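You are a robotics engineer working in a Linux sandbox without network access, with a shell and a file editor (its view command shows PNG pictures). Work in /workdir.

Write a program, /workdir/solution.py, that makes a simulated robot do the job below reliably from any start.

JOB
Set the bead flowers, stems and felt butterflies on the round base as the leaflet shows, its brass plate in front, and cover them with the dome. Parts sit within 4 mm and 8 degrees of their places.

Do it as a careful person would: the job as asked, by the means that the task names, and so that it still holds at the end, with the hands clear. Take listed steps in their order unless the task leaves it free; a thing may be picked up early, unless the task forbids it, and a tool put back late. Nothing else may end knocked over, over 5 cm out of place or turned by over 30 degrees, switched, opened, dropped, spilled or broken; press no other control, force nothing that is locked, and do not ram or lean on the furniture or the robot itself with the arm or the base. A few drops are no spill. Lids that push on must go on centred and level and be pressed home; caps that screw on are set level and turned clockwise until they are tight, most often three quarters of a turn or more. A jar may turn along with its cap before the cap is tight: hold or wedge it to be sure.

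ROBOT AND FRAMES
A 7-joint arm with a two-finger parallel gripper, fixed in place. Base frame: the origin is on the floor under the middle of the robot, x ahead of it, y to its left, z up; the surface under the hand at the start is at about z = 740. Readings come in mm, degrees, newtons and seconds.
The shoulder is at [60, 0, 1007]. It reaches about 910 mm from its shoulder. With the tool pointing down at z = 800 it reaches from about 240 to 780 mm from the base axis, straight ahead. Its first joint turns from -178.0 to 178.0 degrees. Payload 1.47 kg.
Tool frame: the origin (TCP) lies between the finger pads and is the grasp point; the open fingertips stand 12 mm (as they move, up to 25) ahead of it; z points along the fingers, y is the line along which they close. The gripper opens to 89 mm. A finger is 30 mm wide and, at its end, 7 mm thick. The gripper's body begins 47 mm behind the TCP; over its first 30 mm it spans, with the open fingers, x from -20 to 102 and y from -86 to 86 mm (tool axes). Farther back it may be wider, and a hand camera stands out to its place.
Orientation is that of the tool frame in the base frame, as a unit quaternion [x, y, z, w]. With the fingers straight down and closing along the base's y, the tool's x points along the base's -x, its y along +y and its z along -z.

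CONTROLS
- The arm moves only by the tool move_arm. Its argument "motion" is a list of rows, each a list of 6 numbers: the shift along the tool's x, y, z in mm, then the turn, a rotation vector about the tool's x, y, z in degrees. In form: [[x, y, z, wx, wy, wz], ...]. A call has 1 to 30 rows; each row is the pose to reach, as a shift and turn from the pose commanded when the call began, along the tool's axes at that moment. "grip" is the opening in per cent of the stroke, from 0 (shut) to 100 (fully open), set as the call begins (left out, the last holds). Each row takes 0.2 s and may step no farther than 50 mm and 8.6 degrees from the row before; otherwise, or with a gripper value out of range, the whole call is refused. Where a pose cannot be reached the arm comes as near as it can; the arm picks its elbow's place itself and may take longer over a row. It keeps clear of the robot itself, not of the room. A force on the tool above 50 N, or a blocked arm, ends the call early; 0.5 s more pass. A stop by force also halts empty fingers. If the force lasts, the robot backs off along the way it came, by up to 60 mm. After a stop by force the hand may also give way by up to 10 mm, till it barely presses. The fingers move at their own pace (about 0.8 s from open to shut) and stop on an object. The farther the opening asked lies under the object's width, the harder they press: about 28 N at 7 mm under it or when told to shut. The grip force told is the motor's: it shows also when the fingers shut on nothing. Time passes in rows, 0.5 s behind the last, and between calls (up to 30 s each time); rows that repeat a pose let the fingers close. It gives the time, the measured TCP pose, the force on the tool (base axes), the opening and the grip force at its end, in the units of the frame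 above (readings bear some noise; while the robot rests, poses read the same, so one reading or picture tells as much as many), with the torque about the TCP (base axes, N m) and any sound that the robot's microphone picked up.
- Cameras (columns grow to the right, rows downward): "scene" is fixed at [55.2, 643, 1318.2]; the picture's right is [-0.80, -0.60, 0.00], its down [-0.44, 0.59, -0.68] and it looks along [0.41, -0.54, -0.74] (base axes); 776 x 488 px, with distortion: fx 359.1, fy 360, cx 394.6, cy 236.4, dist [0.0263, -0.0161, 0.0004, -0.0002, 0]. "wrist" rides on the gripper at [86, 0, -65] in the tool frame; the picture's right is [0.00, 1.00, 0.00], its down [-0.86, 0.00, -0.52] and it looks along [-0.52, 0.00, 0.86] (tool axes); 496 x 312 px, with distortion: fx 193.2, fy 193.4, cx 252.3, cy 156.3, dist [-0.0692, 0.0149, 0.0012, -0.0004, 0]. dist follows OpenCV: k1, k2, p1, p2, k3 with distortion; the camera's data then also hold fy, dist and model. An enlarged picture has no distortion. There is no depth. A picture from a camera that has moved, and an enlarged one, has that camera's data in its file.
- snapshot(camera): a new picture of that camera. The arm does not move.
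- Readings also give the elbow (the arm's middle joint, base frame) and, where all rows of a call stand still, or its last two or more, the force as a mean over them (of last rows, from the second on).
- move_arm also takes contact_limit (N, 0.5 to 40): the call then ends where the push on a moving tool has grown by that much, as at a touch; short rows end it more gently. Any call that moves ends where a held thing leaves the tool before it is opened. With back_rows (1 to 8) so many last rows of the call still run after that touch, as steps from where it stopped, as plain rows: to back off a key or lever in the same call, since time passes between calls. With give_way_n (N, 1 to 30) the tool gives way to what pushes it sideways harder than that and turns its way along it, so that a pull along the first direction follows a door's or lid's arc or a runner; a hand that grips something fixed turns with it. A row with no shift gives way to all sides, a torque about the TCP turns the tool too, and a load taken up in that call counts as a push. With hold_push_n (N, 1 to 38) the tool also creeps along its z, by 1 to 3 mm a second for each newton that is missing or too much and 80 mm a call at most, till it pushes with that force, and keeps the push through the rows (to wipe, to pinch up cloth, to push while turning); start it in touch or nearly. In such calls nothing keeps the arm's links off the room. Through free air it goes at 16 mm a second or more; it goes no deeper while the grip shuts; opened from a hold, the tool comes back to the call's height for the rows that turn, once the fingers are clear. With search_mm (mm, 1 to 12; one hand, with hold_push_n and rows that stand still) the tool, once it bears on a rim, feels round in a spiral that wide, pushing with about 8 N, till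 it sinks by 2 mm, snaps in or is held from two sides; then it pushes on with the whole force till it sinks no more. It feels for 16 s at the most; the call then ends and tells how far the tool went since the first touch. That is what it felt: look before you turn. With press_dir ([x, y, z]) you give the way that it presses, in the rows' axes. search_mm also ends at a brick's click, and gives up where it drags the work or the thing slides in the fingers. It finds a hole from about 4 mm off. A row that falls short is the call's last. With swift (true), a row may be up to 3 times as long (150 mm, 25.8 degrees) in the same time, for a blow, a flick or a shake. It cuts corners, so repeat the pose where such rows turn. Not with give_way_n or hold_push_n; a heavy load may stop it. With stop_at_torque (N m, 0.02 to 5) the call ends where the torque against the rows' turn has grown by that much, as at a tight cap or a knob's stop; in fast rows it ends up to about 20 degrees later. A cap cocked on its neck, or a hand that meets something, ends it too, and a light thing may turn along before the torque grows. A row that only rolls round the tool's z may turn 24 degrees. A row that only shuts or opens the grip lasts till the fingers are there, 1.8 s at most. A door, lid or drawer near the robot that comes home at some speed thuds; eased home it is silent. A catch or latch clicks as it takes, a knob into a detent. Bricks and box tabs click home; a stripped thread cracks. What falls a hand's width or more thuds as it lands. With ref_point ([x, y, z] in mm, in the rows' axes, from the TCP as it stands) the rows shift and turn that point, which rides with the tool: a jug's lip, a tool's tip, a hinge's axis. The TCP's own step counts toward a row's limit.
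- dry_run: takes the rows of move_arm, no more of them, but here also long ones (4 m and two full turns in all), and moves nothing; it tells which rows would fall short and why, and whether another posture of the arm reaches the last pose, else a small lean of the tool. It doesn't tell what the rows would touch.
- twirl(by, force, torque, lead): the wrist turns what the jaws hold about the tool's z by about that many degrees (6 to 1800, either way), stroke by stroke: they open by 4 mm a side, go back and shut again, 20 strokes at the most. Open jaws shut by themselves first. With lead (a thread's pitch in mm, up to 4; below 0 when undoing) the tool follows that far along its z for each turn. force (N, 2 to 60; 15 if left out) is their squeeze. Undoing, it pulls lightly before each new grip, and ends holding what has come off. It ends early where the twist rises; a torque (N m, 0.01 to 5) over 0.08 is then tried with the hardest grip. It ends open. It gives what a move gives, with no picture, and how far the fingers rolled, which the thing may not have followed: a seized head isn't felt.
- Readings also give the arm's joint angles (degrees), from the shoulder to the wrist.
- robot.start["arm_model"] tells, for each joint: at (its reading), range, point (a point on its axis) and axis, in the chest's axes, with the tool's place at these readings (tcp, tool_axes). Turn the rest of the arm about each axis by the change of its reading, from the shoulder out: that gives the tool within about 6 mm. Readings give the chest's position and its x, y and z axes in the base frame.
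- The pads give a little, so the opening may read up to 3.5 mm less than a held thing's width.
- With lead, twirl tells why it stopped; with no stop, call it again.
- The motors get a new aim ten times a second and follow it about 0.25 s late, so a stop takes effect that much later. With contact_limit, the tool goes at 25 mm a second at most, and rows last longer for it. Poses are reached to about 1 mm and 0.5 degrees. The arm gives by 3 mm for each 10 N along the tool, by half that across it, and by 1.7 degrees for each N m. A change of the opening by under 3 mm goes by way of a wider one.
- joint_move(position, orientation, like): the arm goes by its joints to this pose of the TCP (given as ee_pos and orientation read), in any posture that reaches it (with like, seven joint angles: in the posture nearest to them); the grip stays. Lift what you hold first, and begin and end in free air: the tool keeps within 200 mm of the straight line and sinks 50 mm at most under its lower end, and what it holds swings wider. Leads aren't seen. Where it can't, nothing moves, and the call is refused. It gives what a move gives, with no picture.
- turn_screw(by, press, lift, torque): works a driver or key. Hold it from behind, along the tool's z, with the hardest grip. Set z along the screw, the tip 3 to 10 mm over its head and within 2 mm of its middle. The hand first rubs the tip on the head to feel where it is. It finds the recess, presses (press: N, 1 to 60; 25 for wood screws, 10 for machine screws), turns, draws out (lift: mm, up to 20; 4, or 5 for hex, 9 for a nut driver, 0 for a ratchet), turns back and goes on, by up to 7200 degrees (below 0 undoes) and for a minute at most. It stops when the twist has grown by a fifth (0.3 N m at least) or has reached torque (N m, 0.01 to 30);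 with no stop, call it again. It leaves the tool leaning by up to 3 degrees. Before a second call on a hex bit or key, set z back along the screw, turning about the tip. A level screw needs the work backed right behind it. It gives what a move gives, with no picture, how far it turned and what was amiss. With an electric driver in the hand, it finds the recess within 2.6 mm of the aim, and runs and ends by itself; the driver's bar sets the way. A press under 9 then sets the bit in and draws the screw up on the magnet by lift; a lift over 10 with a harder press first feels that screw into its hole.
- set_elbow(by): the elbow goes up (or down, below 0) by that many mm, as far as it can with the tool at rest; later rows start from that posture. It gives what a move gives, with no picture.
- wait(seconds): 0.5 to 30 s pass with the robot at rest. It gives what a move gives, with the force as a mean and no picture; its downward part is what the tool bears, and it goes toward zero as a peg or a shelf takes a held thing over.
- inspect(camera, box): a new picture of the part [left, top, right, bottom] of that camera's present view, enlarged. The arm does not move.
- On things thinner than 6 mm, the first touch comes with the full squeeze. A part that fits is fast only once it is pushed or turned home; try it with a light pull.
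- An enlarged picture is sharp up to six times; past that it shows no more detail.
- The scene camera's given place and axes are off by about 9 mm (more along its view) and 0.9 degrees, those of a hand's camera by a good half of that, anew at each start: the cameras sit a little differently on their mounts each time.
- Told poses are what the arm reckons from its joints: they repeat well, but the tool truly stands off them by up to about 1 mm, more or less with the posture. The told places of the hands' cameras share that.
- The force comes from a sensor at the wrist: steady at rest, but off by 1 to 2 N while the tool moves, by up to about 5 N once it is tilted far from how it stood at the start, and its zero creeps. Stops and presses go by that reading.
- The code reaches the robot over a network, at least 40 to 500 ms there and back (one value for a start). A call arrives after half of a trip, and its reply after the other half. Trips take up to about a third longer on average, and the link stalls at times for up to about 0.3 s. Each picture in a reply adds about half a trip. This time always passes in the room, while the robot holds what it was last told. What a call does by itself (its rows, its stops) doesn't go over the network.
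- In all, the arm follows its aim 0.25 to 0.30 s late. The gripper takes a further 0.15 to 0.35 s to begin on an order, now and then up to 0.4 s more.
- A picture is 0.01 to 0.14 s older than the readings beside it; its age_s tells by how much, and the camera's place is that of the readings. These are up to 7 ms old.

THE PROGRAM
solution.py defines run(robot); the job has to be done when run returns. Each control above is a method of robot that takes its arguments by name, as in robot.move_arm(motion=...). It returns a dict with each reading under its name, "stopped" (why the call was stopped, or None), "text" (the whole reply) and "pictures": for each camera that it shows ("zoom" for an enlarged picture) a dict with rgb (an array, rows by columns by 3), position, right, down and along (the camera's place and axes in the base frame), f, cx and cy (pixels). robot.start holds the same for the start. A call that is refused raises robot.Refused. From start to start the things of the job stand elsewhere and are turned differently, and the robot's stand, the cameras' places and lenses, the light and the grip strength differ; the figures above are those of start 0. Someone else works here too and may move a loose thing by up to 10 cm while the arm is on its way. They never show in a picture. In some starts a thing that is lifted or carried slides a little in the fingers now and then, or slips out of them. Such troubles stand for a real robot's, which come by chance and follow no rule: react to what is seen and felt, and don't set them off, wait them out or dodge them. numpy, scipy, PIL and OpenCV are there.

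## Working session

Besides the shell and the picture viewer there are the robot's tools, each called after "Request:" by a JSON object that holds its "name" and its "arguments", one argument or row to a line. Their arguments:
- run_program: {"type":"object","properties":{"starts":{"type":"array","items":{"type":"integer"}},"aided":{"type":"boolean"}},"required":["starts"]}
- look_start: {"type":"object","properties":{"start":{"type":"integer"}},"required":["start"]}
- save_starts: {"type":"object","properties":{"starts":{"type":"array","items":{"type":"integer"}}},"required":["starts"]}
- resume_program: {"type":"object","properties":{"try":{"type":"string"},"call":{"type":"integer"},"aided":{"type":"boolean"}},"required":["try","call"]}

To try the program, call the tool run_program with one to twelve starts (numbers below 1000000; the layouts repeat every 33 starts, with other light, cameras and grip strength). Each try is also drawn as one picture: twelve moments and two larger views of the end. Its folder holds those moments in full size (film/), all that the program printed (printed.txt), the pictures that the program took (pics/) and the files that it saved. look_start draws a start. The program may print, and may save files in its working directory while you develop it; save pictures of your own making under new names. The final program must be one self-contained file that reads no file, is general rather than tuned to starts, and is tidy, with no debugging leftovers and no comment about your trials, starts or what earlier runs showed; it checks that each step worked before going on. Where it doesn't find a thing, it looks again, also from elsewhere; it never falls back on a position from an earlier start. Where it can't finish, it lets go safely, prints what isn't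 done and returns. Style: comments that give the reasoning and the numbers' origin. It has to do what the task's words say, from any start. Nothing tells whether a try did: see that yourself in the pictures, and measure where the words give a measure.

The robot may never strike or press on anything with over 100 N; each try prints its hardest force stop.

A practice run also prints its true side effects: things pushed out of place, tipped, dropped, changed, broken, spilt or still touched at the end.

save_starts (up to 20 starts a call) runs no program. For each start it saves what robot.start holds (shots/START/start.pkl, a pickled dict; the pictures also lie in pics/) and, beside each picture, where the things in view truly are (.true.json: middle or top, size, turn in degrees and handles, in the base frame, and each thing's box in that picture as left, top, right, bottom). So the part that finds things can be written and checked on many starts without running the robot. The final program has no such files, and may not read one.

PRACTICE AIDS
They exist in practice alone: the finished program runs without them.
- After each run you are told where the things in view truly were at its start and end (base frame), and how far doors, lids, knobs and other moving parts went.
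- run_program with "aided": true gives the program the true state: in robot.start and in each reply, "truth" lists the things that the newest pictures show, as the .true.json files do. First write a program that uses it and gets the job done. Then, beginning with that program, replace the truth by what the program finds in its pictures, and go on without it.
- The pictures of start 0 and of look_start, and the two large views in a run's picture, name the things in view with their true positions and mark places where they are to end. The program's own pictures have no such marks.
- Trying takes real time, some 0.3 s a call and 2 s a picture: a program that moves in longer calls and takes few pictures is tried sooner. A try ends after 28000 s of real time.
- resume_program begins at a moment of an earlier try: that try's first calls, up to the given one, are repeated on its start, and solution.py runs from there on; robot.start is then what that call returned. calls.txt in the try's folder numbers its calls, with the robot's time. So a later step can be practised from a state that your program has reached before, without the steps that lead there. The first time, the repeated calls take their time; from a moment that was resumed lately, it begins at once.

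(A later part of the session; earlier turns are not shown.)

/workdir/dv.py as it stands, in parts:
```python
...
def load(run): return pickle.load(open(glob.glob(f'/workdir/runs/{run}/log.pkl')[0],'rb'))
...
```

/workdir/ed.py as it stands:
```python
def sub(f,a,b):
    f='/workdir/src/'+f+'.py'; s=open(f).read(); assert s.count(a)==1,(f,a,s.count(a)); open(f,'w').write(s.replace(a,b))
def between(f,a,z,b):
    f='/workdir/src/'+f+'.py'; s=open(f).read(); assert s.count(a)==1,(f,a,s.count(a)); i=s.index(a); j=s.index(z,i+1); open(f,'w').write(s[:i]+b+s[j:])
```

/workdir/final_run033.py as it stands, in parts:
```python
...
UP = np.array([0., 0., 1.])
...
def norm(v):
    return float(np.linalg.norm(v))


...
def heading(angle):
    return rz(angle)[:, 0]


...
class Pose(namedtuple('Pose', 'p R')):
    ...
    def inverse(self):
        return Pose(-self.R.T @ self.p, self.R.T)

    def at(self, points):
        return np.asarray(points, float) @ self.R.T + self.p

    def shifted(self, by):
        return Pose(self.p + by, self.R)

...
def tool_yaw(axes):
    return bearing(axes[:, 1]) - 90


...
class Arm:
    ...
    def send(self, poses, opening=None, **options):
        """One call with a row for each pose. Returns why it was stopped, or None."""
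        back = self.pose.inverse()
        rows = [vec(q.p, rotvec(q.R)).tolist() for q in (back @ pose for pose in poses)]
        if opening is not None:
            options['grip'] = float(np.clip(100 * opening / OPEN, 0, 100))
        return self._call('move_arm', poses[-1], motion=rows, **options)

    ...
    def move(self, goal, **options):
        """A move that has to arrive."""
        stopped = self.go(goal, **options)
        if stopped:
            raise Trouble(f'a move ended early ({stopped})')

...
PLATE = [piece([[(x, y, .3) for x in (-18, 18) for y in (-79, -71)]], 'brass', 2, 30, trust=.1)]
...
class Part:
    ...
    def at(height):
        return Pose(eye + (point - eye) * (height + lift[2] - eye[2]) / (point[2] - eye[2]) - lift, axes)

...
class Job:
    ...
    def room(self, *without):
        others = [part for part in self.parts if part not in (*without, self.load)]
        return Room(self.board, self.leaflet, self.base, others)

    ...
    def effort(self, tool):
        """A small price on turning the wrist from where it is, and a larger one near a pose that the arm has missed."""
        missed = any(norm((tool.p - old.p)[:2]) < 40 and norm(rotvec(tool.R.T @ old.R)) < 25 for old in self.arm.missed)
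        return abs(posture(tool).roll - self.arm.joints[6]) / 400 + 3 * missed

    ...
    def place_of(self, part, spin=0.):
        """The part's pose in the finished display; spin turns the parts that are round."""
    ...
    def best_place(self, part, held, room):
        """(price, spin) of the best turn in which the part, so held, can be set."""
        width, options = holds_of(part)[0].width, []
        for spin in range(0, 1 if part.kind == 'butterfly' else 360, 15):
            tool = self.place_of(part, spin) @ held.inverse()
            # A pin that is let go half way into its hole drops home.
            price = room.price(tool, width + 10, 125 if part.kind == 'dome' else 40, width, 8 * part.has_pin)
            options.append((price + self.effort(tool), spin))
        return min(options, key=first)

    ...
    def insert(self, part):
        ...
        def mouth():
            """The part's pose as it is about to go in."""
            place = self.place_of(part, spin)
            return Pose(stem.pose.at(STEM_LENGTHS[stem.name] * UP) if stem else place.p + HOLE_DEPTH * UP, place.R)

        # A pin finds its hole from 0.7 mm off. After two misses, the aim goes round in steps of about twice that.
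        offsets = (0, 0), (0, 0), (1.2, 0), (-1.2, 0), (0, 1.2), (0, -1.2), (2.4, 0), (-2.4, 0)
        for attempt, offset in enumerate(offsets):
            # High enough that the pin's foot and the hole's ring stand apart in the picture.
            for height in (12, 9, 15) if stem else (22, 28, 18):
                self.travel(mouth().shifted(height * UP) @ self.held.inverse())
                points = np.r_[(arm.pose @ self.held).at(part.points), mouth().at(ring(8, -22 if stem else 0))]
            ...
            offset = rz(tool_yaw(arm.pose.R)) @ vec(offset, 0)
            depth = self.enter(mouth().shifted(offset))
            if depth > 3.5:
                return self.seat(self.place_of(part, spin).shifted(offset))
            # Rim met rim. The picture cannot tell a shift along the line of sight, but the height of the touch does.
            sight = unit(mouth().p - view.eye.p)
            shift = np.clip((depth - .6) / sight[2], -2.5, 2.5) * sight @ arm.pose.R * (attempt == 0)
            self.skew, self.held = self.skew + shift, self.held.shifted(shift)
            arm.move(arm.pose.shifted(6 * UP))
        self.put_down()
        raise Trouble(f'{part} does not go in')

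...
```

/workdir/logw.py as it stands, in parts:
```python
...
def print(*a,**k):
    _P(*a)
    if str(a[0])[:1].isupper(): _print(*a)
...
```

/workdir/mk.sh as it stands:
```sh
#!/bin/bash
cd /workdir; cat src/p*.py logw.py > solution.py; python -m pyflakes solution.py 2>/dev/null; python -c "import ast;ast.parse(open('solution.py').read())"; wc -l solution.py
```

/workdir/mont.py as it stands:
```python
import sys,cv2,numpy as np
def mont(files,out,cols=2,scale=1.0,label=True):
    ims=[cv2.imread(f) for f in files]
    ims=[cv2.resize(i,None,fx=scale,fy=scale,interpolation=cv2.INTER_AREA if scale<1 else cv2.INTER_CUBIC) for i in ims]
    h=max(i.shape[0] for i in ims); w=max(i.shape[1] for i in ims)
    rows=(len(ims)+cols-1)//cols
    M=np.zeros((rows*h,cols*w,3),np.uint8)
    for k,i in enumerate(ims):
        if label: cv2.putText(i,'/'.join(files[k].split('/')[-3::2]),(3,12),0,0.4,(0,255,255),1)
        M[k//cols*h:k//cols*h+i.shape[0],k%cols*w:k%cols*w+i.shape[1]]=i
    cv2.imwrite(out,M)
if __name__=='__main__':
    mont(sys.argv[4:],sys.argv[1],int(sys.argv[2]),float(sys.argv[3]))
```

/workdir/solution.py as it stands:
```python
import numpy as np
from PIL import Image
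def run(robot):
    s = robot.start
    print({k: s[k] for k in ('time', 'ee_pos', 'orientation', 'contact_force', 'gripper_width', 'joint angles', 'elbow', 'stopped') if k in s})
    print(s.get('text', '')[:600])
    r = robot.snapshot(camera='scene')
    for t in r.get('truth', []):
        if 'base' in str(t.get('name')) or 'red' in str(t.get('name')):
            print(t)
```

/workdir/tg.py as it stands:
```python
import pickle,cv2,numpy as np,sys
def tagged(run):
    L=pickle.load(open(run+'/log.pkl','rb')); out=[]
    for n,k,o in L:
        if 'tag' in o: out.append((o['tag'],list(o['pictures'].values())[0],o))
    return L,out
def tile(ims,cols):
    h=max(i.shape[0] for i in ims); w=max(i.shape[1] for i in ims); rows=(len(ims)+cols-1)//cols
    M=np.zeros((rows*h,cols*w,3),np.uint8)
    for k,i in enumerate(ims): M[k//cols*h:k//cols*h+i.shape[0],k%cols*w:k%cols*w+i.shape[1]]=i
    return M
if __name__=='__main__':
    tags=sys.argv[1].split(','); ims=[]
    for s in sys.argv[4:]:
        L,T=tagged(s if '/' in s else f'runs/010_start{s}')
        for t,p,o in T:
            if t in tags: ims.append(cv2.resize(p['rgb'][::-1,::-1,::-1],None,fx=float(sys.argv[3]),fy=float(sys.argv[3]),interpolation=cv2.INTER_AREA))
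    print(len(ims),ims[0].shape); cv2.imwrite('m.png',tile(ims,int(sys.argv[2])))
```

Request:
{"name": "resume_program", "arguments": {
  "try": "033_start31",
  "call": 82,
  "aided": true
}}

```text
start 31: the program ran to its end; ended at 187 s after 1 calls; force stops 0; side effects: none; picture: runs/042_start31/film.png
truly, at the start (base frame, mm): round walnut base middle [431.0, 475.0, 765.0], turned 142.0 degrees; red bead flower middle [534.0, 265.0, 765.0], turned -45.0 degrees; yellow bead flower middle [580.0, 219.0, 765.0], turned -45.0 degrees; pink bead flower middle [478.0, 321.0, 765.0], turned 148.0 degrees; short brass stem middle [237.0, 562.0, 776.0], turned -45.0 degrees; orange felt butterfly middle [318.0, 764.0, 781.0], turned -45.0 degrees; medium brass stem middle [198.0, 601.0, 788.0], turned -45.0 degrees; blue felt butterfly middle [286.0, 647.0, 781.0], turned -45.0 degrees; long brass stem middle [276.0, 523.0, 800.0], turned -45.0 degrees; purple felt butterfly middle [399.0, 682.0, 781.0], turned -45.0 degrees; clear display dome middle [658.0, 354.0, 831.0], turned -45.0 degrees
truly, at the end (base frame, mm): round walnut base middle [489.0, 523.0, 765.0], turned 141.0 degrees; red bead flower middle [324.0, 572.0, 760.0], turned -99.0 degrees; short brass stem middle [237.0, 562.0, 776.0], turned -45.0 degrees; orange felt butterfly middle [318.0, 764.0, 781.0], turned -45.0 degrees; medium brass stem middle [198.0, 601.0, 788.0], turned -45.0 degrees; blue felt butterfly middle [286.0, 647.0, 781.0], turned -45.0 degrees; long brass stem middle [276.0, 523.0, 800.0], turned -45.0 degrees; purple felt butterfly middle [400.0, 682.0, 781.0], turned -45.0 degrees; clear display dome middle [658.0, 354.0, 831.0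], turned -45.0 degrees; grey bead board middle [449.0, 485.0, 757.0], turned -45.0 degrees; dome display leaflet middle [636.0, 672.0, 873.0], turned -45.0 degrees
{'time': 186.2, 'ee_pos': [306.1, 553.5, 858.4], 'orientation': [0.966, 0.259, 0.002, -0.002], 'contact_force': [0.4, -0.1, 0.0], 'gripper_width': 46.9, 'joint angles': [80.9, 33.3, -18.6, 91.1, 11.9, 57.3, 28.7], 'elbow': [109.0, 197.0, 1224.1], 'stopped': None}
time: 186.2
ee_pos: [306.1, 553.5, 858.4]
orientation: [0.966, 0.259, 0.002, -0.002]
contact_force: [0.4, -0.1, 0.0]
wrist_torque: [0.01, 0.06, 0.01]
gripper_width: 46.9
gripper_force: 0.2
joint angles: [80.9, 33.3, -18.6, 91.1, 11.9, 57.3, 28.7]
elbow: [109.0, 197.0, 1224.1]
joints allow a turn about the tool's z of: [170.0, -220.0]
chest position: [0.0, 0.2, 1007.0]
chest axes: [[1.0, 0.0, 0.0], [0.0, 1.0, 0.0], [0.0, 0.0, 1.0]]
{'name': 'round walnut base', 'centre': [489.0, 523.0, 765.0], 'size': [200.0, 200.0, 30.0], 'yaw': 141.0, 'tilt': 0, 'foot_top_z': [750.0, 780.0]}
{'name': 'red bead flower', 'centre': [324.0, 572.0, 760.0], 'size': [31.0, 31.0, 31.0], 'yaw': -99.0, 'tilt': 56, 'foot_top_z': [734.0, 787.0]}
```

```bash
cd /workdir && cp final_run033.py solution.py && cmp solution.py runs/033_start31/solution.py && echo restored
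python mont.py m.png 2 .62 runs/033_start30/film.png runs/033_start32/film.png; for s in 30 32; do echo == $s; ls runs/033_start$s/pics/*.png | wc -l; done
```

```text
restored
== 30
136
== 32
125
```

View /workdir/m.png

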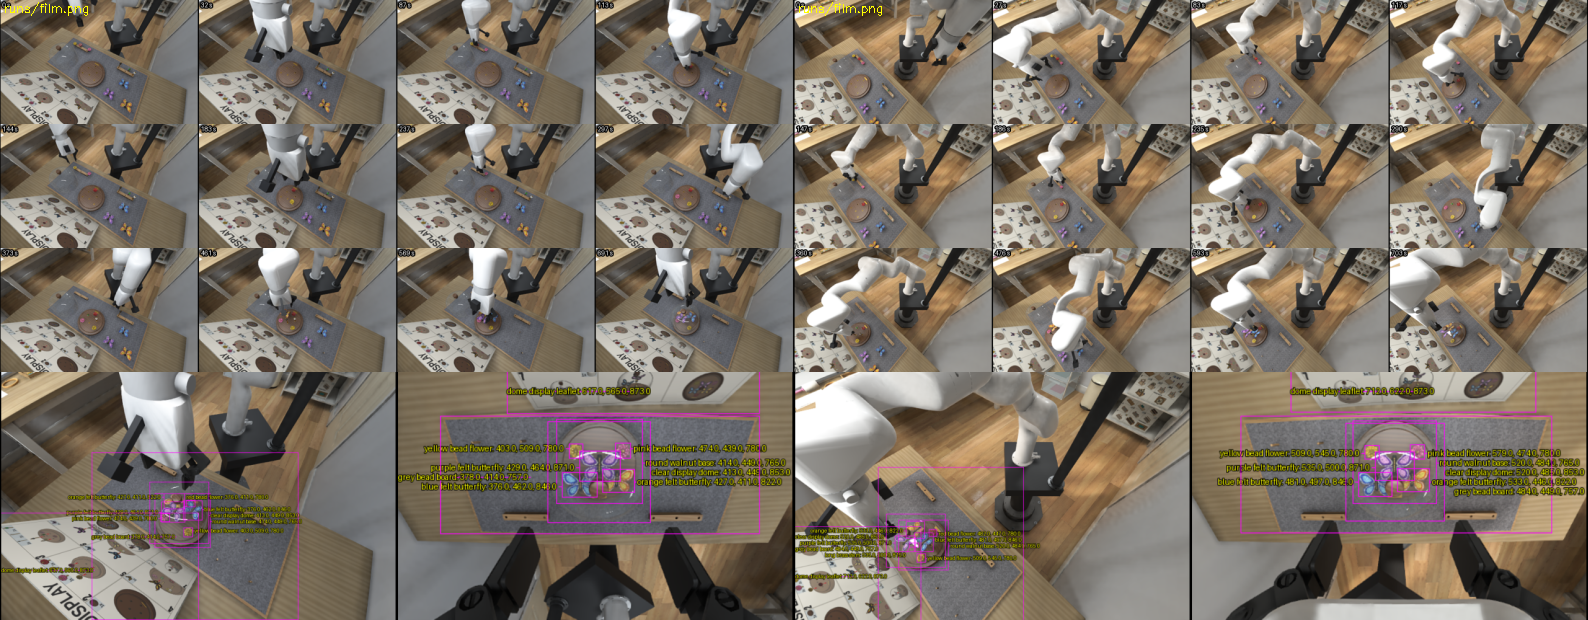

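```bash
cd /workdir && for f in runs/0{20,22,24,30,31}_*/trace.txt runs/01[78]_*/trace.txt; do awk -v f=$f '/^enter/{d=$6; if ($5 !~ /^[0-9]+$/) next; if (d<3.5) print f, $0}' $f; done 2>/dev/null | cut -c1-140 | head -50; echo; cat runs/0{20,24,30}_*/trace.txt | grep -c "^enter"; grep -h "^enter" runs/030_start103/trace.txt; cat runs/0{20,24,30}_*/trace.txt | grep -h "^enter" | awk '{print $2,$3,$4,$5}' | sort | uniq -c
```

```text
runs/020_start49/trace.txt enter the orange butterfly 0 2.54 [-0.3  0.6  0.9]
runs/020_start49/trace.txt enter the blue butterfly 0 1.87 [-0.2  0.9  0.6]
runs/020_start49/trace.txt enter the purple butterfly 0 1.73 [-0.1  0.5  0.8]
runs/020_start50/trace.txt enter the blue butterfly 0 1.98 [-0.2  0.3 -0.6]
runs/020_start51/trace.txt enter the purple butterfly 0 1.43 [-0.4  0.3  1.7]
runs/020_start52/trace.txt enter the blue butterfly 0 1.62 [0.  0.2 1.1]
runs/020_start53/trace.txt enter the short stem 0 1.66 [-1.4  0.3  4.6]
runs/020_start53/trace.txt enter the medium stem 0 1.08 [-1.4  0.4  0.5]
runs/020_start54/trace.txt enter the long stem 0 1.69 [ 0.2 -0.1  0.2]
runs/020_start66/trace.txt enter the short stem 0 2.84 [-1.6 -1.   3.5]
runs/020_start69/trace.txt enter the pink flower 0 1.49 [-0.2 -0.5  0.6]
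runs/020_start69/trace.txt enter the purple butterfly 0 1.14 [-0.6  0.4  0.7]
runs/020_start71/trace.txt enter the orange butterfly 0 2.31 [0.1 0.3 0.6]
runs/024_start104/trace.txt enter the yellow flower 0 1.73 [-0.4 -0.3  0.1]
runs/024_start104/trace.txt enter the blue butterfly 0 1.37 [-0.2 -0.3  1. ]
runs/024_start106/trace.txt enter the pink flower 0 1.75 [-1.8 -1.6  4.6]
runs/024_start109/trace.txt enter the purple butterfly 0 1.12 [-0.5  0.2  0.7]
runs/024_start99/trace.txt enter the yellow flower 0 1.39 [-0.4 -0.1  0.5]
runs/030_start103/trace.txt enter the red flower 0 0.13 [-0.6 -0.4  0.8]
runs/030_start140/trace.txt enter the short stem 0 1.43 [0.  0.3 0.1]
runs/030_start146/trace.txt enter the medium stem 0 2.03 [ 0.1  0.  -0.5]
runs/030_start215/trace.txt enter the orange butterfly 0 1.35 [-1.1  0.   0.7]
runs/030_start238/trace.txt enter the yellow flower 0 1.57 [-1.9 -1.9  4.9]
runs/030_start238/trace.txt enter the purple butterfly 0 1.45 [-0.1  0.7  0.6]
runs/030_start243/trace.txt enter the orange butterfly 0 1.63 [ 0.6 -0.4  0.7]
runs/017_start0/trace.txt enter the pink flower 0 1.84 [-1.7 -1.7  5.2]
runs/017_start12/trace.txt enter the purple butterfly 0 1.54 [0.4 0.5 0.7]
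runs/017_start13/trace.txt enter the blue butterfly 0 2.33 [-0.2  0.   0.6]
runs/017_start4/trace.txt enter the pink flower 0 1.44 [-0.3 -0.3  0.4]
runs/017_start4/trace.txt enter the pink flower 1 0.8 [-0.1  0.3  0.6]
runs/017_start4/trace.txt enter the pink flower 2 0.14 [ 0.7 -0.6  1.2]
runs/017_start6/trace.txt enter the orange butterfly 0 1.85 [-0.3  0.   0.1]
runs/017_start6/trace.txt enter the blue butterfly 0 1.26 [0.3 0.3 0.3]
runs/017_start7/trace.txt enter the short stem 0 2.37 [-0.3  0.  -0.3]
runs/017_start9/trace.txt enter the red flower 0 1.27 [-0.4 -0.3 -0.3]
runs/017_start9/trace.txt enter the red flower 1 -0.09 [-0.5 -0.1  0.5]
runs/017_start9/trace.txt enter the red flower 2 -0.77 [ 0.1 -0.1  0.2]
runs/017_start9/trace.txt enter the medium stem 0 1.96 [-1.  -0.8  4. ]
runs/017_start9/trace.txt enter the orange butterfly 0 2.18 [-0.3 -0.2  0.7]
runs/017_start9/trace.txt enter the purple butterfly 0 1.69 [-0.4 -0.1  0.9]
runs/018_start17/trace.txt enter the pink flower 0 2.64 [-0.1  0.4  0. ]
runs/018_start21/trace.txt enter the purple butterfly 0 0.97 [0.7 0.2 0.6]
runs/018_start33/trace.txt enter the red flower 4 2.36 [2.1 1.7 3.1]
runs/018_start33/trace.txt enter the red flower 5 1.63 [0.8 0.6 0.6]
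runs/018_start33/trace.txt enter the red flower 6 1.58 [ 0.  -0.4  5. ]
runs/018_start34/trace.txt enter the short stem 0 1.43 [0.8 0.3 0.2]

339
enter the red flower 0 0.13 [-0.6 -0.4  0.8]
enter the red flower 1 5.0 [0.1 0.  0.1]
enter the yellow flower 0 5.0 [ 0.1 -0.2  0. ]
enter the pink flower 0 5.0 [-0.1  0.2  0.1]
enter the short stem 0 5.0 [-0.1  0.3  0.2]
enter the medium stem 0 5.0 [0.  0.1 0.1]
enter the long stem 0 5.0 [0.1 0.3 0.2]
enter the orange butterfly 0 5.0 [0.  0.4 0.1]
enter the blue butterfly 0 5.0 [ 0.   0.2 -0.1]
enter the purple butterfly 0 5.0 [ 0.   0.  -0.3]
     35 the blue butterfly 0
      4 the blue butterfly 1
     35 the long stem 0
      1 the long stem 1
     35 the medium stem 0
      2 the medium stem 1
     34 the orange butterfly 0
      4 the orange butterfly 1
     35 the pink flower 0
      2 the pink flower 1
     35 the purple butterfly 0
      5 the purple butterfly 1
     35 the red flower 0
      1 the red flower 1
     35 the short stem 0
      3 the short stem 1
     35 the yellow flower 0
      3 the yellow flower 1
```

```bash
cd /workdir && cat dv.py; cat tf.py; cat ts.sh; tail -45 logw.py
```

```text
"""dev helpers: load the source parts into one namespace"""
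import pickle,glob,sys,time
exec(''.join(open(f).read() for f in sorted(glob.glob('/workdir/src/p*.py'))))
from tg import tile
NAMES=dict(red='red bead flower',yellow='yellow bead flower',pink='pink bead flower',short='short brass stem',medium='medium brass stem',long='long brass stem',orange='orange felt butterfly',blue='blue felt butterfly',purple='purple felt butterfly',dome='clear display dome',base='round walnut base',board='grey bead board')
def load(run): return pickle.load(open(glob.glob(f'/workdir/runs/{run}/log.pkl')[0],'rb'))
def pic(o): return o['pictures'].get('zoom') or o['pictures']['wrist']
def truth(L,upto=None):
    T={}
    for n,k,o in L[:upto]:
        for t in o.get('truth') or []: T[t['name']]=t
    return {k:T[v] for k,v in NAMES.items() if v in T}
def bgr(rgb,gamma=1.): return (255*np.clip(rgb/255.,0,1)**gamma).astype(np.uint8)[...,::-1].copy()
LEN=dict(short=51.5,medium=75.5,long=99.5); BEAD=dict(short='green',medium='white',long='black')
SH={**{k:flower_shape(k) for k in('red','yellow','pink')},**{k:stem_shape(LEN[k],BEAD[k]) for k in LEN},**{k:butterfly_shape(k) for k in('blue','purple','orange')},'dome':KNOB,'base':RIM+PLATE,'board':FELT}
def tpose(t,k): return Pose(vec(t['centre'][:2],{'base':780,'board':750}.get(k,t['foot_top_z'][0])),rz(t['yaw']))
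def draw(view,items,scale=1,crop=None,text=''):
    im=cv2.resize(bgr(view.rgb*110/max(np.median(view.rgb),20),.8),None,fx=scale,fy=scale,interpolation=cv2.INTER_CUBIC); A=[]
    for shape,pose,*col in items:
        for l in outlines(shape,pose,view):
            for p in l.pixels: q=(p+.5)*scale-.5; A.append(q); cv2.circle(im,(int(q[0]*8),int(q[1]*8)),6,col[0] if col else (0,255,0),-1,cv2.LINE_AA,3)
    if crop and A:
        c=(np.min(A,0)+np.max(A,0))/2; im=cv2.getRectSubPix(im,crop,tuple(np.round(c)))
    im=im[::-1,::-1].copy(); cv2.putText(im,text,(2,12),0,.4,(0,255,255)); return im
class _Rb:
    Refused=RuntimeError
def job_at(run,call):
    """Job as it was at a saved state"""
    r=glob.glob(f'/workdir/runs/{run}*')[0]; S=pickle.load(open(r+'/states.pkl','rb')); S=S[max(k for k in S if k<=call)]
    L=pickle.load(open(r+'/log.pkl','rb')); rb=_Rb(); rb.start=dict([o for n,k,o in L[:call+1] if 'ee_pos' in o][-1],pictures={'wrist':S['lens']}); rb.start.setdefault('stopped',None); rb.start['arm_model']=L[0][2].get('arm_model') or S['am']
    j=Job(rb); P=lambda t: None if t is None else Pose(*t)
    j.base,j.board=P(S['base']),P(S['board']); j.arm.mount_error,j.arm.gains=S['me'],S['gains']
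    for p,(q,d) in zip(j.parts,S['parts']): p.pose,p.done=P(q),d
    j.leaflet=P(S.get('leaflet'))
    if not j.leaflet:
        for _,_,o in L:
            for l in o.get('truth') or []:
                if 'leaflet' in l['name']: j.leaflet=Pose(vec((vec(l['centre'])-96.5*heading(l['yaw']+90))[:2],740),rz(l['yaw']))
    j.held=P(S['held']); j.load=None if S['load'] is None else j.parts[S['load']]; j.hold=S['hold'] and Hold(*S['hold']); j.skew=S['skew']
    return j,L,pickle.load(open(r+'/fits.pkl','rb'))
def views_of(L,vs): return [View(pic(L[c][2]),*a,**k) for c,(a,k) in vs]
"""tf.py run-prefix: true final errors, and things that moved"""
from dv import *
for r in sorted(glob.glob(f'/workdir/runs/{sys.argv[1]}*')):
    try: L=pickle.load(open(r+'/log.pkl','rb'))
    except Exception: continue
    T=truth(L)
    if 'base' not in T: continue
    b=Pose(vec(T['base']['centre'][:2],780),rz(T['base']['yaw'])); out=[f"turn {wrap(T['base']['yaw']-T['board']['yaw']):.0f}"]
    Z=dict(red=780,yellow=780,pink=780,short=790,medium=802,long=815,orange=822,blue=846,purple=871,dome=853)
    for k,z in Z.items():
        h=dict(orange='short',blue='medium',purple='long').get(k,k); t=T.get(k)
        if not t: out.append(k+' ?'); continue
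        e=vec(t['centre'])-vec(b.at(HOLES.get(h,vec(0,0,0)))[:2],z)
        out.append(f"{k[:3]} {norm(e):.1f}/{t['tilt']}"+(f"/{wrap(t['yaw']-T['base']['yaw']):.0f}" if h!=k else ''))
    print(r.split('/')[-1],*out,sep=' | ')
    last={}
    for c,(n,k,o) in enumerate(L):
        if 'ee_pos' in o: tcp=vec(o['ee_pos'])
        for t in o.get('truth') or []:
            p=vec(t['centre']); q=last.get(t['name'])
            if q is not None and norm(p-q[0])>8 and norm(p-tcp)>90 and abs(p[2]-q[0][2])<25: print('   moved',t['name'],'calls',q[1],c,q[0],p,'tilt',t['tilt'])
            last[t['name']]=(p,c)
#!/bin/bash
# ts.sh run: only the unusual lines
cd /workdir/runs; for d in $1*; do echo "--- $d"; grep -E "^elsewhere|^Trouble|^unseen|^candidate|^refind|^check .* (0\.[6-9]|[1-9]\.?)[0-9]* \[|^enter .* [2-9] |Error|File|^put down|^Lean|^Not|^nudge|^unfold|^DROP the|^plan .* (inf|[1-9][0-9]\.)|^examine .*\] (1[5-9]|[2-9][0-9]|1[0-9][0-9])\.[0-9] " $d/trace.txt | cut -c1-130 | awk '!/getting clear/ || c++<2' | uniq | head -${2:-30}; done
    _ji(self,robot)
    if S:
        P=lambda t: None if t is None else Pose(*t)
        self.leaflet=P(S.get('leaflet'))
        self.base,self.board,self.held,self.skew=P(S['base']),P(S['board']),P(S['held']),S['skew']
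        self.arm.mount_error,self.arm.gains,self.arm.pose=S['me'],S['gains'],P(S['pose'])
        for p,(q,d) in zip(self.parts,S['parts']): p.pose,p.done=P(q),d
        self.load=None if S['load'] is None else self.parts[S['load']]
        if S.get('hold'): self.hold=Hold(*S['hold'])
Job.__init__=_jinit
_run=run
def run(robot):
    global _R
    _R=r=_Log(robot)
    try: _run(r)
    except Exception: _P(_tb.format_exc()); raise
    finally: r.save()
# --- drop hook: /workdir/drops.txt holds "<number of parts to drop> <seed> [names]"
import random as _rnd
_send=Arm.send
_DROP={}
def _jinit2(self,robot,_ji=Job.__init__):
    global _JOB
    _ji(self,robot); _JOB=self
    try: words=open('/workdir/drops.txt').read().split()
    except OSError: words=[]
    if words:
        g=_rnd.Random(int(words[1])+int(robot.start['pictures']['wrist']['rgb'].sum()))
        for n in g.sample(words[2:] or [p.name for p in self.parts[:-1]],int(words[0])): _DROP[n]=[g.uniform(15,200),0.]
        _P('DROP plan',_DROP)
Job.__init__=_jinit2
def _dsend(self,poses,opening=None,**o):
    part=_JOB.load; d=part and _DROP.get(part.name)
    if d and opening is None:
        last=self.pose.p
        for i,q in enumerate(poses):
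            d[1]+=norm(q.p-last); last=q.p
            if d[1]>d[0]:
                del _DROP[part.name]
                s=_send(self,poses[:i+1],None,**o)
                _send(self,[self.pose],min(self.opening+8,OPEN)); _send(self,[self.pose],0)
                _P('DROP',part,'at',self.pose.p.round(),'board',_JOB.board.inverse().at(self.pose.p).round())
                return 'the held thing left the tool'
    return _send(self,poses,opening,**o)
Arm.send=_dsend
```

```bash
cd /workdir && cp -r src src_v8 && cat > t54.py <<'EOF'
from ed import *
sub('p4b_job', """            tool = self.place_of(part, spin) @ held.inverse()
            # A pin that is let go half way into its hole drops home.
            price = room.price(tool, width + 10, 125 if part.kind == 'dome' else 40, width, 8 * part.has_pin)
            options.append((price + self.effort(tool), spin))
""", """            place = self.place_of(part, spin)
            tool = place @ held.inverse()
            # A pin that is let go half way into its hole drops home.
            price = room.price(tool, width + 10, 125 if part.kind == 'dome' else 40, width, 8 * part.has_pin)
            # A hovering pin's foot shows against what lies some 22 mm behind its hole; against brass it has no edge.
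            behind = place.p + 22 * heading(tool_yaw(tool.R)) - self.base.at(PLATE[0].anchor)
            price += 2 * (part.has_pin and norm(behind[:2]) < 22)
            options.append((price + self.effort(tool), spin))
""")
sub('p4b_job', """            arm.move(arm.pose.shifted(6 * UP))
""", """            # A touch too soft for a stop leaves the commanded pose up to 5 mm lower, and the rise counts from there.
            arm.send([arm.pose.shifted(9 * UP)] * 2)
""")
EOF
python t54.py; ./mk.sh; cp final_run033.py /workdir/keep_final.py; python - <<'EOF'
import glob,json
seen={}
for f in glob.glob('/workdir/shots/*/**/*scene.true.json',recursive=True):
    s=int(f.split('/')[3]); T=json.load(open(f)); T=T if isinstance(T,list) else T.get('things',T)
    for t in T:
        if 'walnut base' in t['name']: seen.setdefault(s%33,set()).add(t['yaw'])
print({k:v for k,v in sorted(seen.items()) if v!={-45.0}})
EOF
```

```text
2241 solution.py
{4: {47.0}, 8: {-146.0}, 14: {137.0}, 18: {50.0}, 19: {-39.0}}
```

Request:
{"name": "run_program", "arguments": {
  "starts": [31,64,14,47,41,37,51,9,33],
  "aided": true
}}

```text
start 31: the program ran to its end; ended at 807 s after 422 calls; force stops 0; side effects: none; picture: runs/043_start31/film.png
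truly, at the start (base frame, mm): round walnut base middle [431.0, 475.0, 765.0], turned 142.0 degrees; red bead flower middle [534.0, 265.0, 765.0], turned -45.0 degrees; yellow bead flower middle [580.0, 219.0, 765.0], turned -45.0 degrees; pink bead flower middle [478.0, 321.0, 765.0], turned 148.0 degrees; short brass stem middle [237.0, 562.0, 776.0], turned -45.0 degrees; orange felt butterfly middle [318.0, 764.0, 781.0], turned -45.0 degrees; medium brass stem middle [198.0, 601.0, 788.0], turned -45.0 degrees; blue felt butterfly middle [286.0, 647.0, 781.0], turned -45.0 degrees; long brass stem middle [276.0, 523.0, 800.0], turned -45.0 degrees; purple felt butterfly middle [399.0, 682.0, 781.0], turned -45.0 degrees; clear display dome middle [658.0, 354.0, 831.0], turned -45.0 degrees
truly, at the end (base frame, mm): round walnut base middle [440.0, 480.0, 765.0], turned -45.0 degrees; red bead flower middle [402.0, 442.0, 780.0], turned 88.0 degrees; yellow bead flower middle [429.0, 541.0, 780.0], turned 144.0 degrees; pink bead flower middle [500.0, 469.0, 780.0], turned -5.0 degrees; orange felt butterfly middle [453.0, 442.0, 822.0], turned -45.0 degrees; medium brass stem middle [402.0, 492.0, 802.0], turned -75.0 degrees; blue felt butterfly middle [402.0, 493.0, 846.0], turned -45.0 degrees; long brass stem middle [455.0, 496.0, 815.0], turned -58.0 degrees; purple felt butterfly middle [455.0, 496.0, 871.0], turned -45.0 degrees; clear display dome middle [440.0, 480.0, 853.0], turned -14.0 degrees; grey bead board middle [449.0, 484.0, 757.0], turned -45.0 degrees; dome display leaflet middle [636.0, 672.0, 873.0], turned -45.0 degrees
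Done: all parts are set and covered.

start 64: the program ran to its end; ended at 844 s after 440 calls; force stops 0; side effects: none; picture: runs/043_start64/film.png
truly, at the start (base frame, mm): round walnut base middle [431.0, 474.0, 765.0], turned 142.0 degrees; red bead flower middle [534.0, 265.0, 765.0], turned -45.0 degrees; yellow bead flower middle [580.0, 219.0, 765.0], turned -45.0 degrees; pink bead flower middle [478.0, 321.0, 765.0], turned 148.0 degrees; short brass stem middle [237.0, 562.0, 776.0], turned -45.0 degrees; orange felt butterfly middle [318.0, 764.0, 781.0], turned -45.0 degrees; medium brass stem middle [198.0, 601.0, 788.0], turned -45.0 degrees; blue felt butterfly middle [286.0, 647.0, 781.0], turned -45.0 degrees; long brass stem middle [276.0, 523.0, 800.0], turned -45.0 degrees; purple felt butterfly middle [400.0, 682.0, 781.0], turned -45.0 degrees; clear display dome middle [658.0, 354.0, 831.0], turned -45.0 degrees
truly, at the end (base frame, mm): round walnut base middle [437.0, 469.0, 765.0], turned -45.0 degrees; red bead flower middle [400.0, 430.0, 780.0], turned 120.0 degrees; yellow bead flower middle [426.0, 529.0, 780.0], turned 138.0 degrees; pink bead flower middle [497.0, 458.0, 780.0], turned -33.0 degrees; orange felt butterfly middle [451.0, 431.0, 822.0], turned -44.0 degrees; medium brass stem middle [399.0, 481.0, 802.0], turned -78.0 degrees; blue felt butterfly middle [399.0, 482.0, 846.0], turned -45.0 degrees; purple felt butterfly middle [454.0, 485.0, 871.0], turned -45.0 degrees; clear display dome middle [438.0, 469.0, 853.0], turned -15.0 degrees; grey bead board middle [449.0, 484.0, 757.0], turned -45.0 degrees; dome display leaflet middle [636.0, 672.0, 873.0], turned -45.0 degrees
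Done: all parts are set and covered.

start 14: the program ran to its end; ended at 744 s after 409 calls; force stops 0; side effects: none; picture: runs/043_start14/film.png
truly, at the start (base frame, mm): round walnut base middle [393.0, 375.0, 765.0], turned 137.0 degrees; red bead flower middle [499.0, 159.0, 765.0], turned -45.0 degrees; yellow bead flower middle [561.0, 103.0, 765.0], turned 85.0 degrees; pink bead flower middle [453.0, 205.0, 765.0], turned -45.0 degrees; short brass stem middle [205.0, 471.0, 776.0], turned 43.0 degrees; orange felt butterfly middle [283.0, 658.0, 781.0], turned -45.0 degrees; medium brass stem middle [163.0, 495.0, 788.0], turned -45.0 degrees; blue felt butterfly middle [251.0, 541.0, 781.0], turned -45.0 degrees; long brass stem middle [240.0, 417.0, 800.0], turned -45.0 degrees; purple felt butterfly middle [364.0, 576.0, 781.0], turned -45.0 degrees; clear display dome middle [622.0, 247.0, 831.0], turned -45.0 degrees; grey bead board middle [414.0, 378.0, 757.0], turned -45.0 degrees
truly, at the end (base frame, mm): round walnut base middle [409.0, 377.0, 765.0], turned -45.0 degrees; red bead flower middle [372.0, 339.0, 780.0], turned 172.0 degrees; yellow bead flower middle [398.0, 437.0, 780.0], turned -109.0 degrees; pink bead flower middle [469.0, 366.0, 780.0], turned 139.0 degrees; orange felt butterfly middle [422.0, 339.0, 822.0], turned -45.0 degrees; blue felt butterfly middle [370.0, 389.0, 846.0], turned -45.0 degrees; purple felt butterfly middle [425.0, 393.0, 871.0], turned -45.0 degrees; clear display dome middle [409.0, 378.0, 853.0], turned -15.0 degrees; grey bead board middle [414.0, 378.0, 757.0], turned -45.0 degrees; dome display leaflet middle [625.0, 563.0, 873.0], turned -49.0 degrees
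Done: all parts are set and covered.

start 47: the program ran to its end; ended at 913 s after 483 calls; force stops 0; side effects: none; picture: runs/043_start47/film.png
truly, at the start (base frame, mm): round walnut base middle [393.0, 375.0, 765.0], turned 137.0 degrees; red bead flower middle [498.0, 159.0, 765.0], turned -45.0 degrees; yellow bead flower middle [561.0, 103.0, 765.0], turned 85.0 degrees; pink bead flower middle [453.0, 205.0, 765.0], turned -45.0 degrees; short brass stem middle [205.0, 471.0, 776.0], turned 43.0 degrees; orange felt butterfly middle [283.0, 658.0, 781.0], turned -45.0 degrees; medium brass stem middle [163.0, 495.0, 788.0], turned -45.0 degrees; blue felt butterfly middle [251.0, 541.0, 781.0], turned -45.0 degrees; long brass stem middle [240.0, 417.0, 800.0], turned -45.0 degrees; purple felt butterfly middle [364.0, 576.0, 781.0], turned -45.0 degrees; clear display dome middle [622.0, 248.0, 831.0], turned -45.0 degrees; grey bead board middle [414.0, 378.0, 757.0], turned -45.0 degrees
truly, at the end (base frame, mm): round walnut base middle [416.0, 347.0, 765.0], turned -44.0 degrees; red bead flower middle [379.0, 308.0, 780.0], turned -118.0 degrees; yellow bead flower middle [405.0, 407.0, 780.0], turned 84.0 degrees; pink bead flower middle [476.0, 336.0, 780.0], turned 148.0 degrees; orange felt butterfly middle [429.0, 308.0, 822.0], turned -45.0 degrees; blue felt butterfly middle [378.0, 359.0, 846.0], turned -45.0 degrees; purple felt butterfly middle [432.0, 362.0, 871.0], turned -44.0 degrees; clear display dome middle [418.0, 347.0, 853.0], turned -27.0 degrees; grey bead board middle [414.0, 378.0, 757.0], turned -45.0 degrees; dome display leaflet middle [625.0, 563.0, 873.0], turned -48.0 degrees
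Trouble: a move ended early (stopped in row 10: the held thing left the tool; the commanded pose is now the measured one)
Done: all parts are set and covered.

start 41: the program ran to its end; ended at 641 s after 386 calls; force stops 0; side effects: none; picture: runs/043_start41/film.png
truly, at the start (base frame, mm): round walnut base middle [387.0, 437.0, 765.0], turned -146.0 degrees; red bead flower middle [463.0, 194.0, 765.0], turned -45.0 degrees; yellow bead flower middle [509.0, 148.0, 765.0], turned -45.0 degrees; pink bead flower middle [417.0, 240.0, 765.0], turned -45.0 degrees; short brass stem middle [166.0, 491.0, 776.0], turned -45.0 degrees; orange felt butterfly middle [248.0, 693.0, 781.0], turned -45.0 degrees; medium brass stem middle [127.0, 530.0, 788.0], turned -45.0 degrees; blue felt butterfly middle [216.0, 576.0, 781.0], turned -45.0 degrees; long brass stem middle [205.0, 453.0, 800.0], turned -45.0 degrees; purple felt butterfly middle [329.0, 612.0, 781.0], turned -45.0 degrees; clear display dome middle [587.0, 283.0, 831.0], turned -45.0 degrees; grey bead board middle [378.0, 414.0, 757.0], turned -45.0 degrees; dome display leaflet middle [545.0, 646.0, 873.0], turned -43.0 degrees
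truly, at the end (base frame, mm): round walnut base middle [387.0, 443.0, 765.0], turned -46.0 degrees; red bead flower middle [349.0, 405.0, 780.0], turned 57.0 degrees; yellow bead flower middle [378.0, 503.0, 780.0], turned 118.0 degrees; pink bead flower middle [447.0, 432.0, 780.0], turned 86.0 degrees; orange felt butterfly middle [400.0, 404.0, 822.0], turned -46.0 degrees; medium brass stem middle [349.0, 456.0, 802.0], turned -78.0 degrees; blue felt butterfly middle [349.0, 456.0, 846.0], turned -45.0 degrees; purple felt butterfly middle [403.0, 458.0, 871.0], turned -46.0 degrees; clear display dome middle [388.0, 443.0, 853.0], turned -15.0 degrees; grey bead board middle [378.0, 414.0, 757.0], turned -45.0 degrees; dome display leaflet middle [545.0, 646.0, 873.0], turned -43.0 degrees
Done: all parts are set and covered.

start 37: the program ran to its end; ended at 741 s after 438 calls; force stops 0; side effects: none; picture: runs/043_start37/film.png
truly, at the start (base frame, mm): round walnut base middle [399.0, 460.0, 765.0], turned 47.0 degrees; red bead flower middle [499.0, 230.0, 765.0], turned -45.0 degrees; yellow bead flower middle [544.0, 184.0, 765.0], turned -45.0 degrees; pink bead flower middle [453.0, 276.0, 765.0], turned -45.0 degrees; short brass stem middle [202.0, 527.0, 776.0], turned -45.0 degrees; orange felt butterfly middle [283.0, 728.0, 781.0], turned -45.0 degrees; medium brass stem middle [163.0, 566.0, 788.0], turned -45.0 degrees; blue felt butterfly middle [251.0, 612.0, 781.0], turned -45.0 degrees; long brass stem middle [240.0, 488.0, 800.0], turned -45.0 degrees; purple felt butterfly middle [364.0, 647.0, 781.0], turned -45.0 degrees; clear display dome middle [622.0, 318.0, 831.0], turned -45.0 degrees
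truly, at the end (base frame, mm): round walnut base middle [404.0, 479.0, 765.0], turned -45.0 degrees; red bead flower middle [366.0, 442.0, 780.0], turned 57.0 degrees; yellow bead flower middle [393.0, 540.0, 780.0], turned -86.0 degrees; pink bead flower middle [464.0, 469.0, 780.0], turned -22.0 degrees; orange felt butterfly middle [417.0, 441.0, 822.0], turned -45.0 degrees; medium brass stem middle [365.0, 492.0, 802.0], turned -76.0 degrees; blue felt butterfly middle [365.0, 493.0, 846.0], turned -45.0 degrees; long brass stem middle [419.0, 495.0, 815.0], turned -62.0 degrees; purple felt butterfly middle [419.0, 495.0, 871.0], turned -45.0 degrees; clear display dome middle [404.0, 481.0, 853.0], turned -15.0 degrees; grey bead board middle [414.0, 449.0, 757.0], turned -45.0 degrees; dome display leaflet middle [584.0, 661.0, 873.0], turned -46.0 degrees
Done: all parts are set and covered.

start 51: the program ran to its end; ended at 622 s after 374 calls; force stops 0; side effects: none; picture: runs/043_start51/film.png
truly, at the start (base frame, mm): round walnut base middle [402.0, 462.0, 765.0], turned 50.0 degrees; red bead flower middle [498.0, 230.0, 765.0], turned -45.0 degrees; yellow bead flower middle [544.0, 184.0, 765.0], turned -45.0 degrees; pink bead flower middle [453.0, 276.0, 765.0], turned -45.0 degrees; short brass stem middle [201.0, 527.0, 776.0], turned -45.0 degrees; orange felt butterfly middle [283.0, 728.0, 781.0], turned -45.0 degrees; medium brass stem middle [163.0, 566.0, 788.0], turned -45.0 degrees; blue felt butterfly middle [251.0, 612.0, 781.0], turned -45.0 degrees; long brass stem middle [240.0, 488.0, 800.0], turned -45.0 degrees; purple felt butterfly middle [364.0, 647.0, 781.0], turned -45.0 degrees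; clear display dome middle [622.0, 318.0, 831.0], turned -45.0 degrees
truly, at the end (base frame, mm): round walnut base middle [401.0, 466.0, 765.0], turned -45.0 degrees; red bead flower middle [362.0, 429.0, 780.0], turned -120.0 degrees; yellow bead flower middle [389.0, 526.0, 780.0], turned -64.0 degrees; pink bead flower middle [461.0, 455.0, 780.0], turned -113.0 degrees; orange felt butterfly middle [413.0, 428.0, 822.0], turned -45.0 degrees; blue felt butterfly middle [363.0, 479.0, 846.0], turned -45.0 degrees; purple felt butterfly middle [416.0, 482.0, 871.0], turned -45.0 degrees; clear display dome middle [401.0, 467.0, 853.0], turned -11.0 degrees; grey bead board middle [414.0, 449.0, 757.0], turned -45.0 degrees; dome display leaflet middle [586.0, 665.0, 873.0], turned -43.0 degrees
Done: all parts are set and covered.

start 9: the program ran to its end; ended at 841 s after 430 calls; force stops 0; side effects: none; picture: runs/043_start9/film.png
truly, at the start (base frame, mm): round walnut base middle [414.0, 520.0, 765.0], turned -45.0 degrees; red bead flower middle [463.0, 265.0, 765.0], turned -45.0 degrees; yellow bead flower middle [509.0, 219.0, 765.0], turned -45.0 degrees; pink bead flower middle [417.0, 311.0, 765.0], turned -45.0 degrees; short brass stem middle [170.0, 540.0, 776.0], turned -5.0 degrees; orange felt butterfly middle [247.0, 764.0, 781.0], turned -45.0 degrees; medium brass stem middle [127.0, 601.0, 788.0], turned -45.0 degrees; blue felt butterfly middle [216.0, 647.0, 781.0], turned -45.0 degrees; long brass stem middle [205.0, 523.0, 800.0], turned -45.0 degrees; purple felt butterfly middle [329.0, 682.0, 781.0], turned -45.0 degrees; clear display dome middle [572.0, 364.0, 831.0], turned -51.0 degrees
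truly, at the end (base frame, mm): round walnut base middle [414.0, 520.0, 765.0], turned -45.0 degrees; red bead flower middle [376.0, 483.0, 780.0], turned -15.0 degrees; yellow bead flower middle [403.0, 580.0, 780.0], turned 0.0 degrees; pink bead flower middle [474.0, 509.0, 780.0], turned -45.0 degrees; orange felt butterfly middle [427.0, 482.0, 822.0], turned -45.0 degrees; blue felt butterfly middle [376.0, 532.0, 846.0], turned -46.0 degrees; purple felt butterfly middle [430.0, 535.0, 871.0], turned -45.0 degrees; clear display dome middle [414.0, 519.0, 853.0], turned -21.0 degrees; grey bead board middle [378.0, 484.0, 757.0], turned -45.0 degrees; dome display leaflet middle [579.0, 684.0, 873.0], turned -50.0 degrees
Done: all parts are set and covered.

start 33: the program ran to its end; ended at 568 s after 343 calls; force stops 0; side effects: none; picture: runs/043_start33/film.png
truly, at the start (base frame, mm): round walnut base middle [449.0, 414.0, 765.0], turned -45.0 degrees; red bead flower middle [498.0, 159.0, 765.0], turned -45.0 degrees; yellow bead flower middle [544.0, 113.0, 765.0], turned -45.0 degrees; pink bead flower middle [436.0, 213.0, 765.0], turned -139.0 degrees; short brass stem middle [201.0, 456.0, 776.0], turned -45.0 degrees; orange felt butterfly middle [283.0, 658.0, 781.0], turned -45.0 degrees; medium brass stem middle [163.0, 495.0, 788.0], turned -45.0 degrees; blue felt butterfly middle [251.0, 541.0, 781.0], turned -45.0 degrees; long brass stem middle [240.0, 417.0, 800.0], turned -45.0 degrees; purple felt butterfly middle [364.0, 576.0, 781.0], turned -45.0 degrees; clear display dome middle [622.0, 248.0, 831.0], turned -45.0 degrees
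truly, at the end (base frame, mm): round walnut base middle [449.0, 414.0, 765.0], turned -45.0 degrees; red bead flower middle [412.0, 376.0, 780.0], turned -30.0 degrees; yellow bead flower middle [438.0, 474.0, 780.0], turned 15.0 degrees; pink bead flower middle [509.0, 403.0, 780.0], turned -121.0 degrees; orange felt butterfly middle [463.0, 376.0, 822.0], turned -45.0 degrees; blue felt butterfly middle [411.0, 427.0, 846.0], turned -45.0 degrees; purple felt butterfly middle [465.0, 430.0, 871.0], turned -46.0 degrees; clear display dome middle [450.0, 414.0, 853.0], turned -15.0 degrees; grey bead board middle [414.0, 378.0, 757.0], turned -45.0 degrees; dome display leaflet middle [587.0, 593.0, 873.0], turned -44.0 degrees
Done: all parts are set and covered.
```

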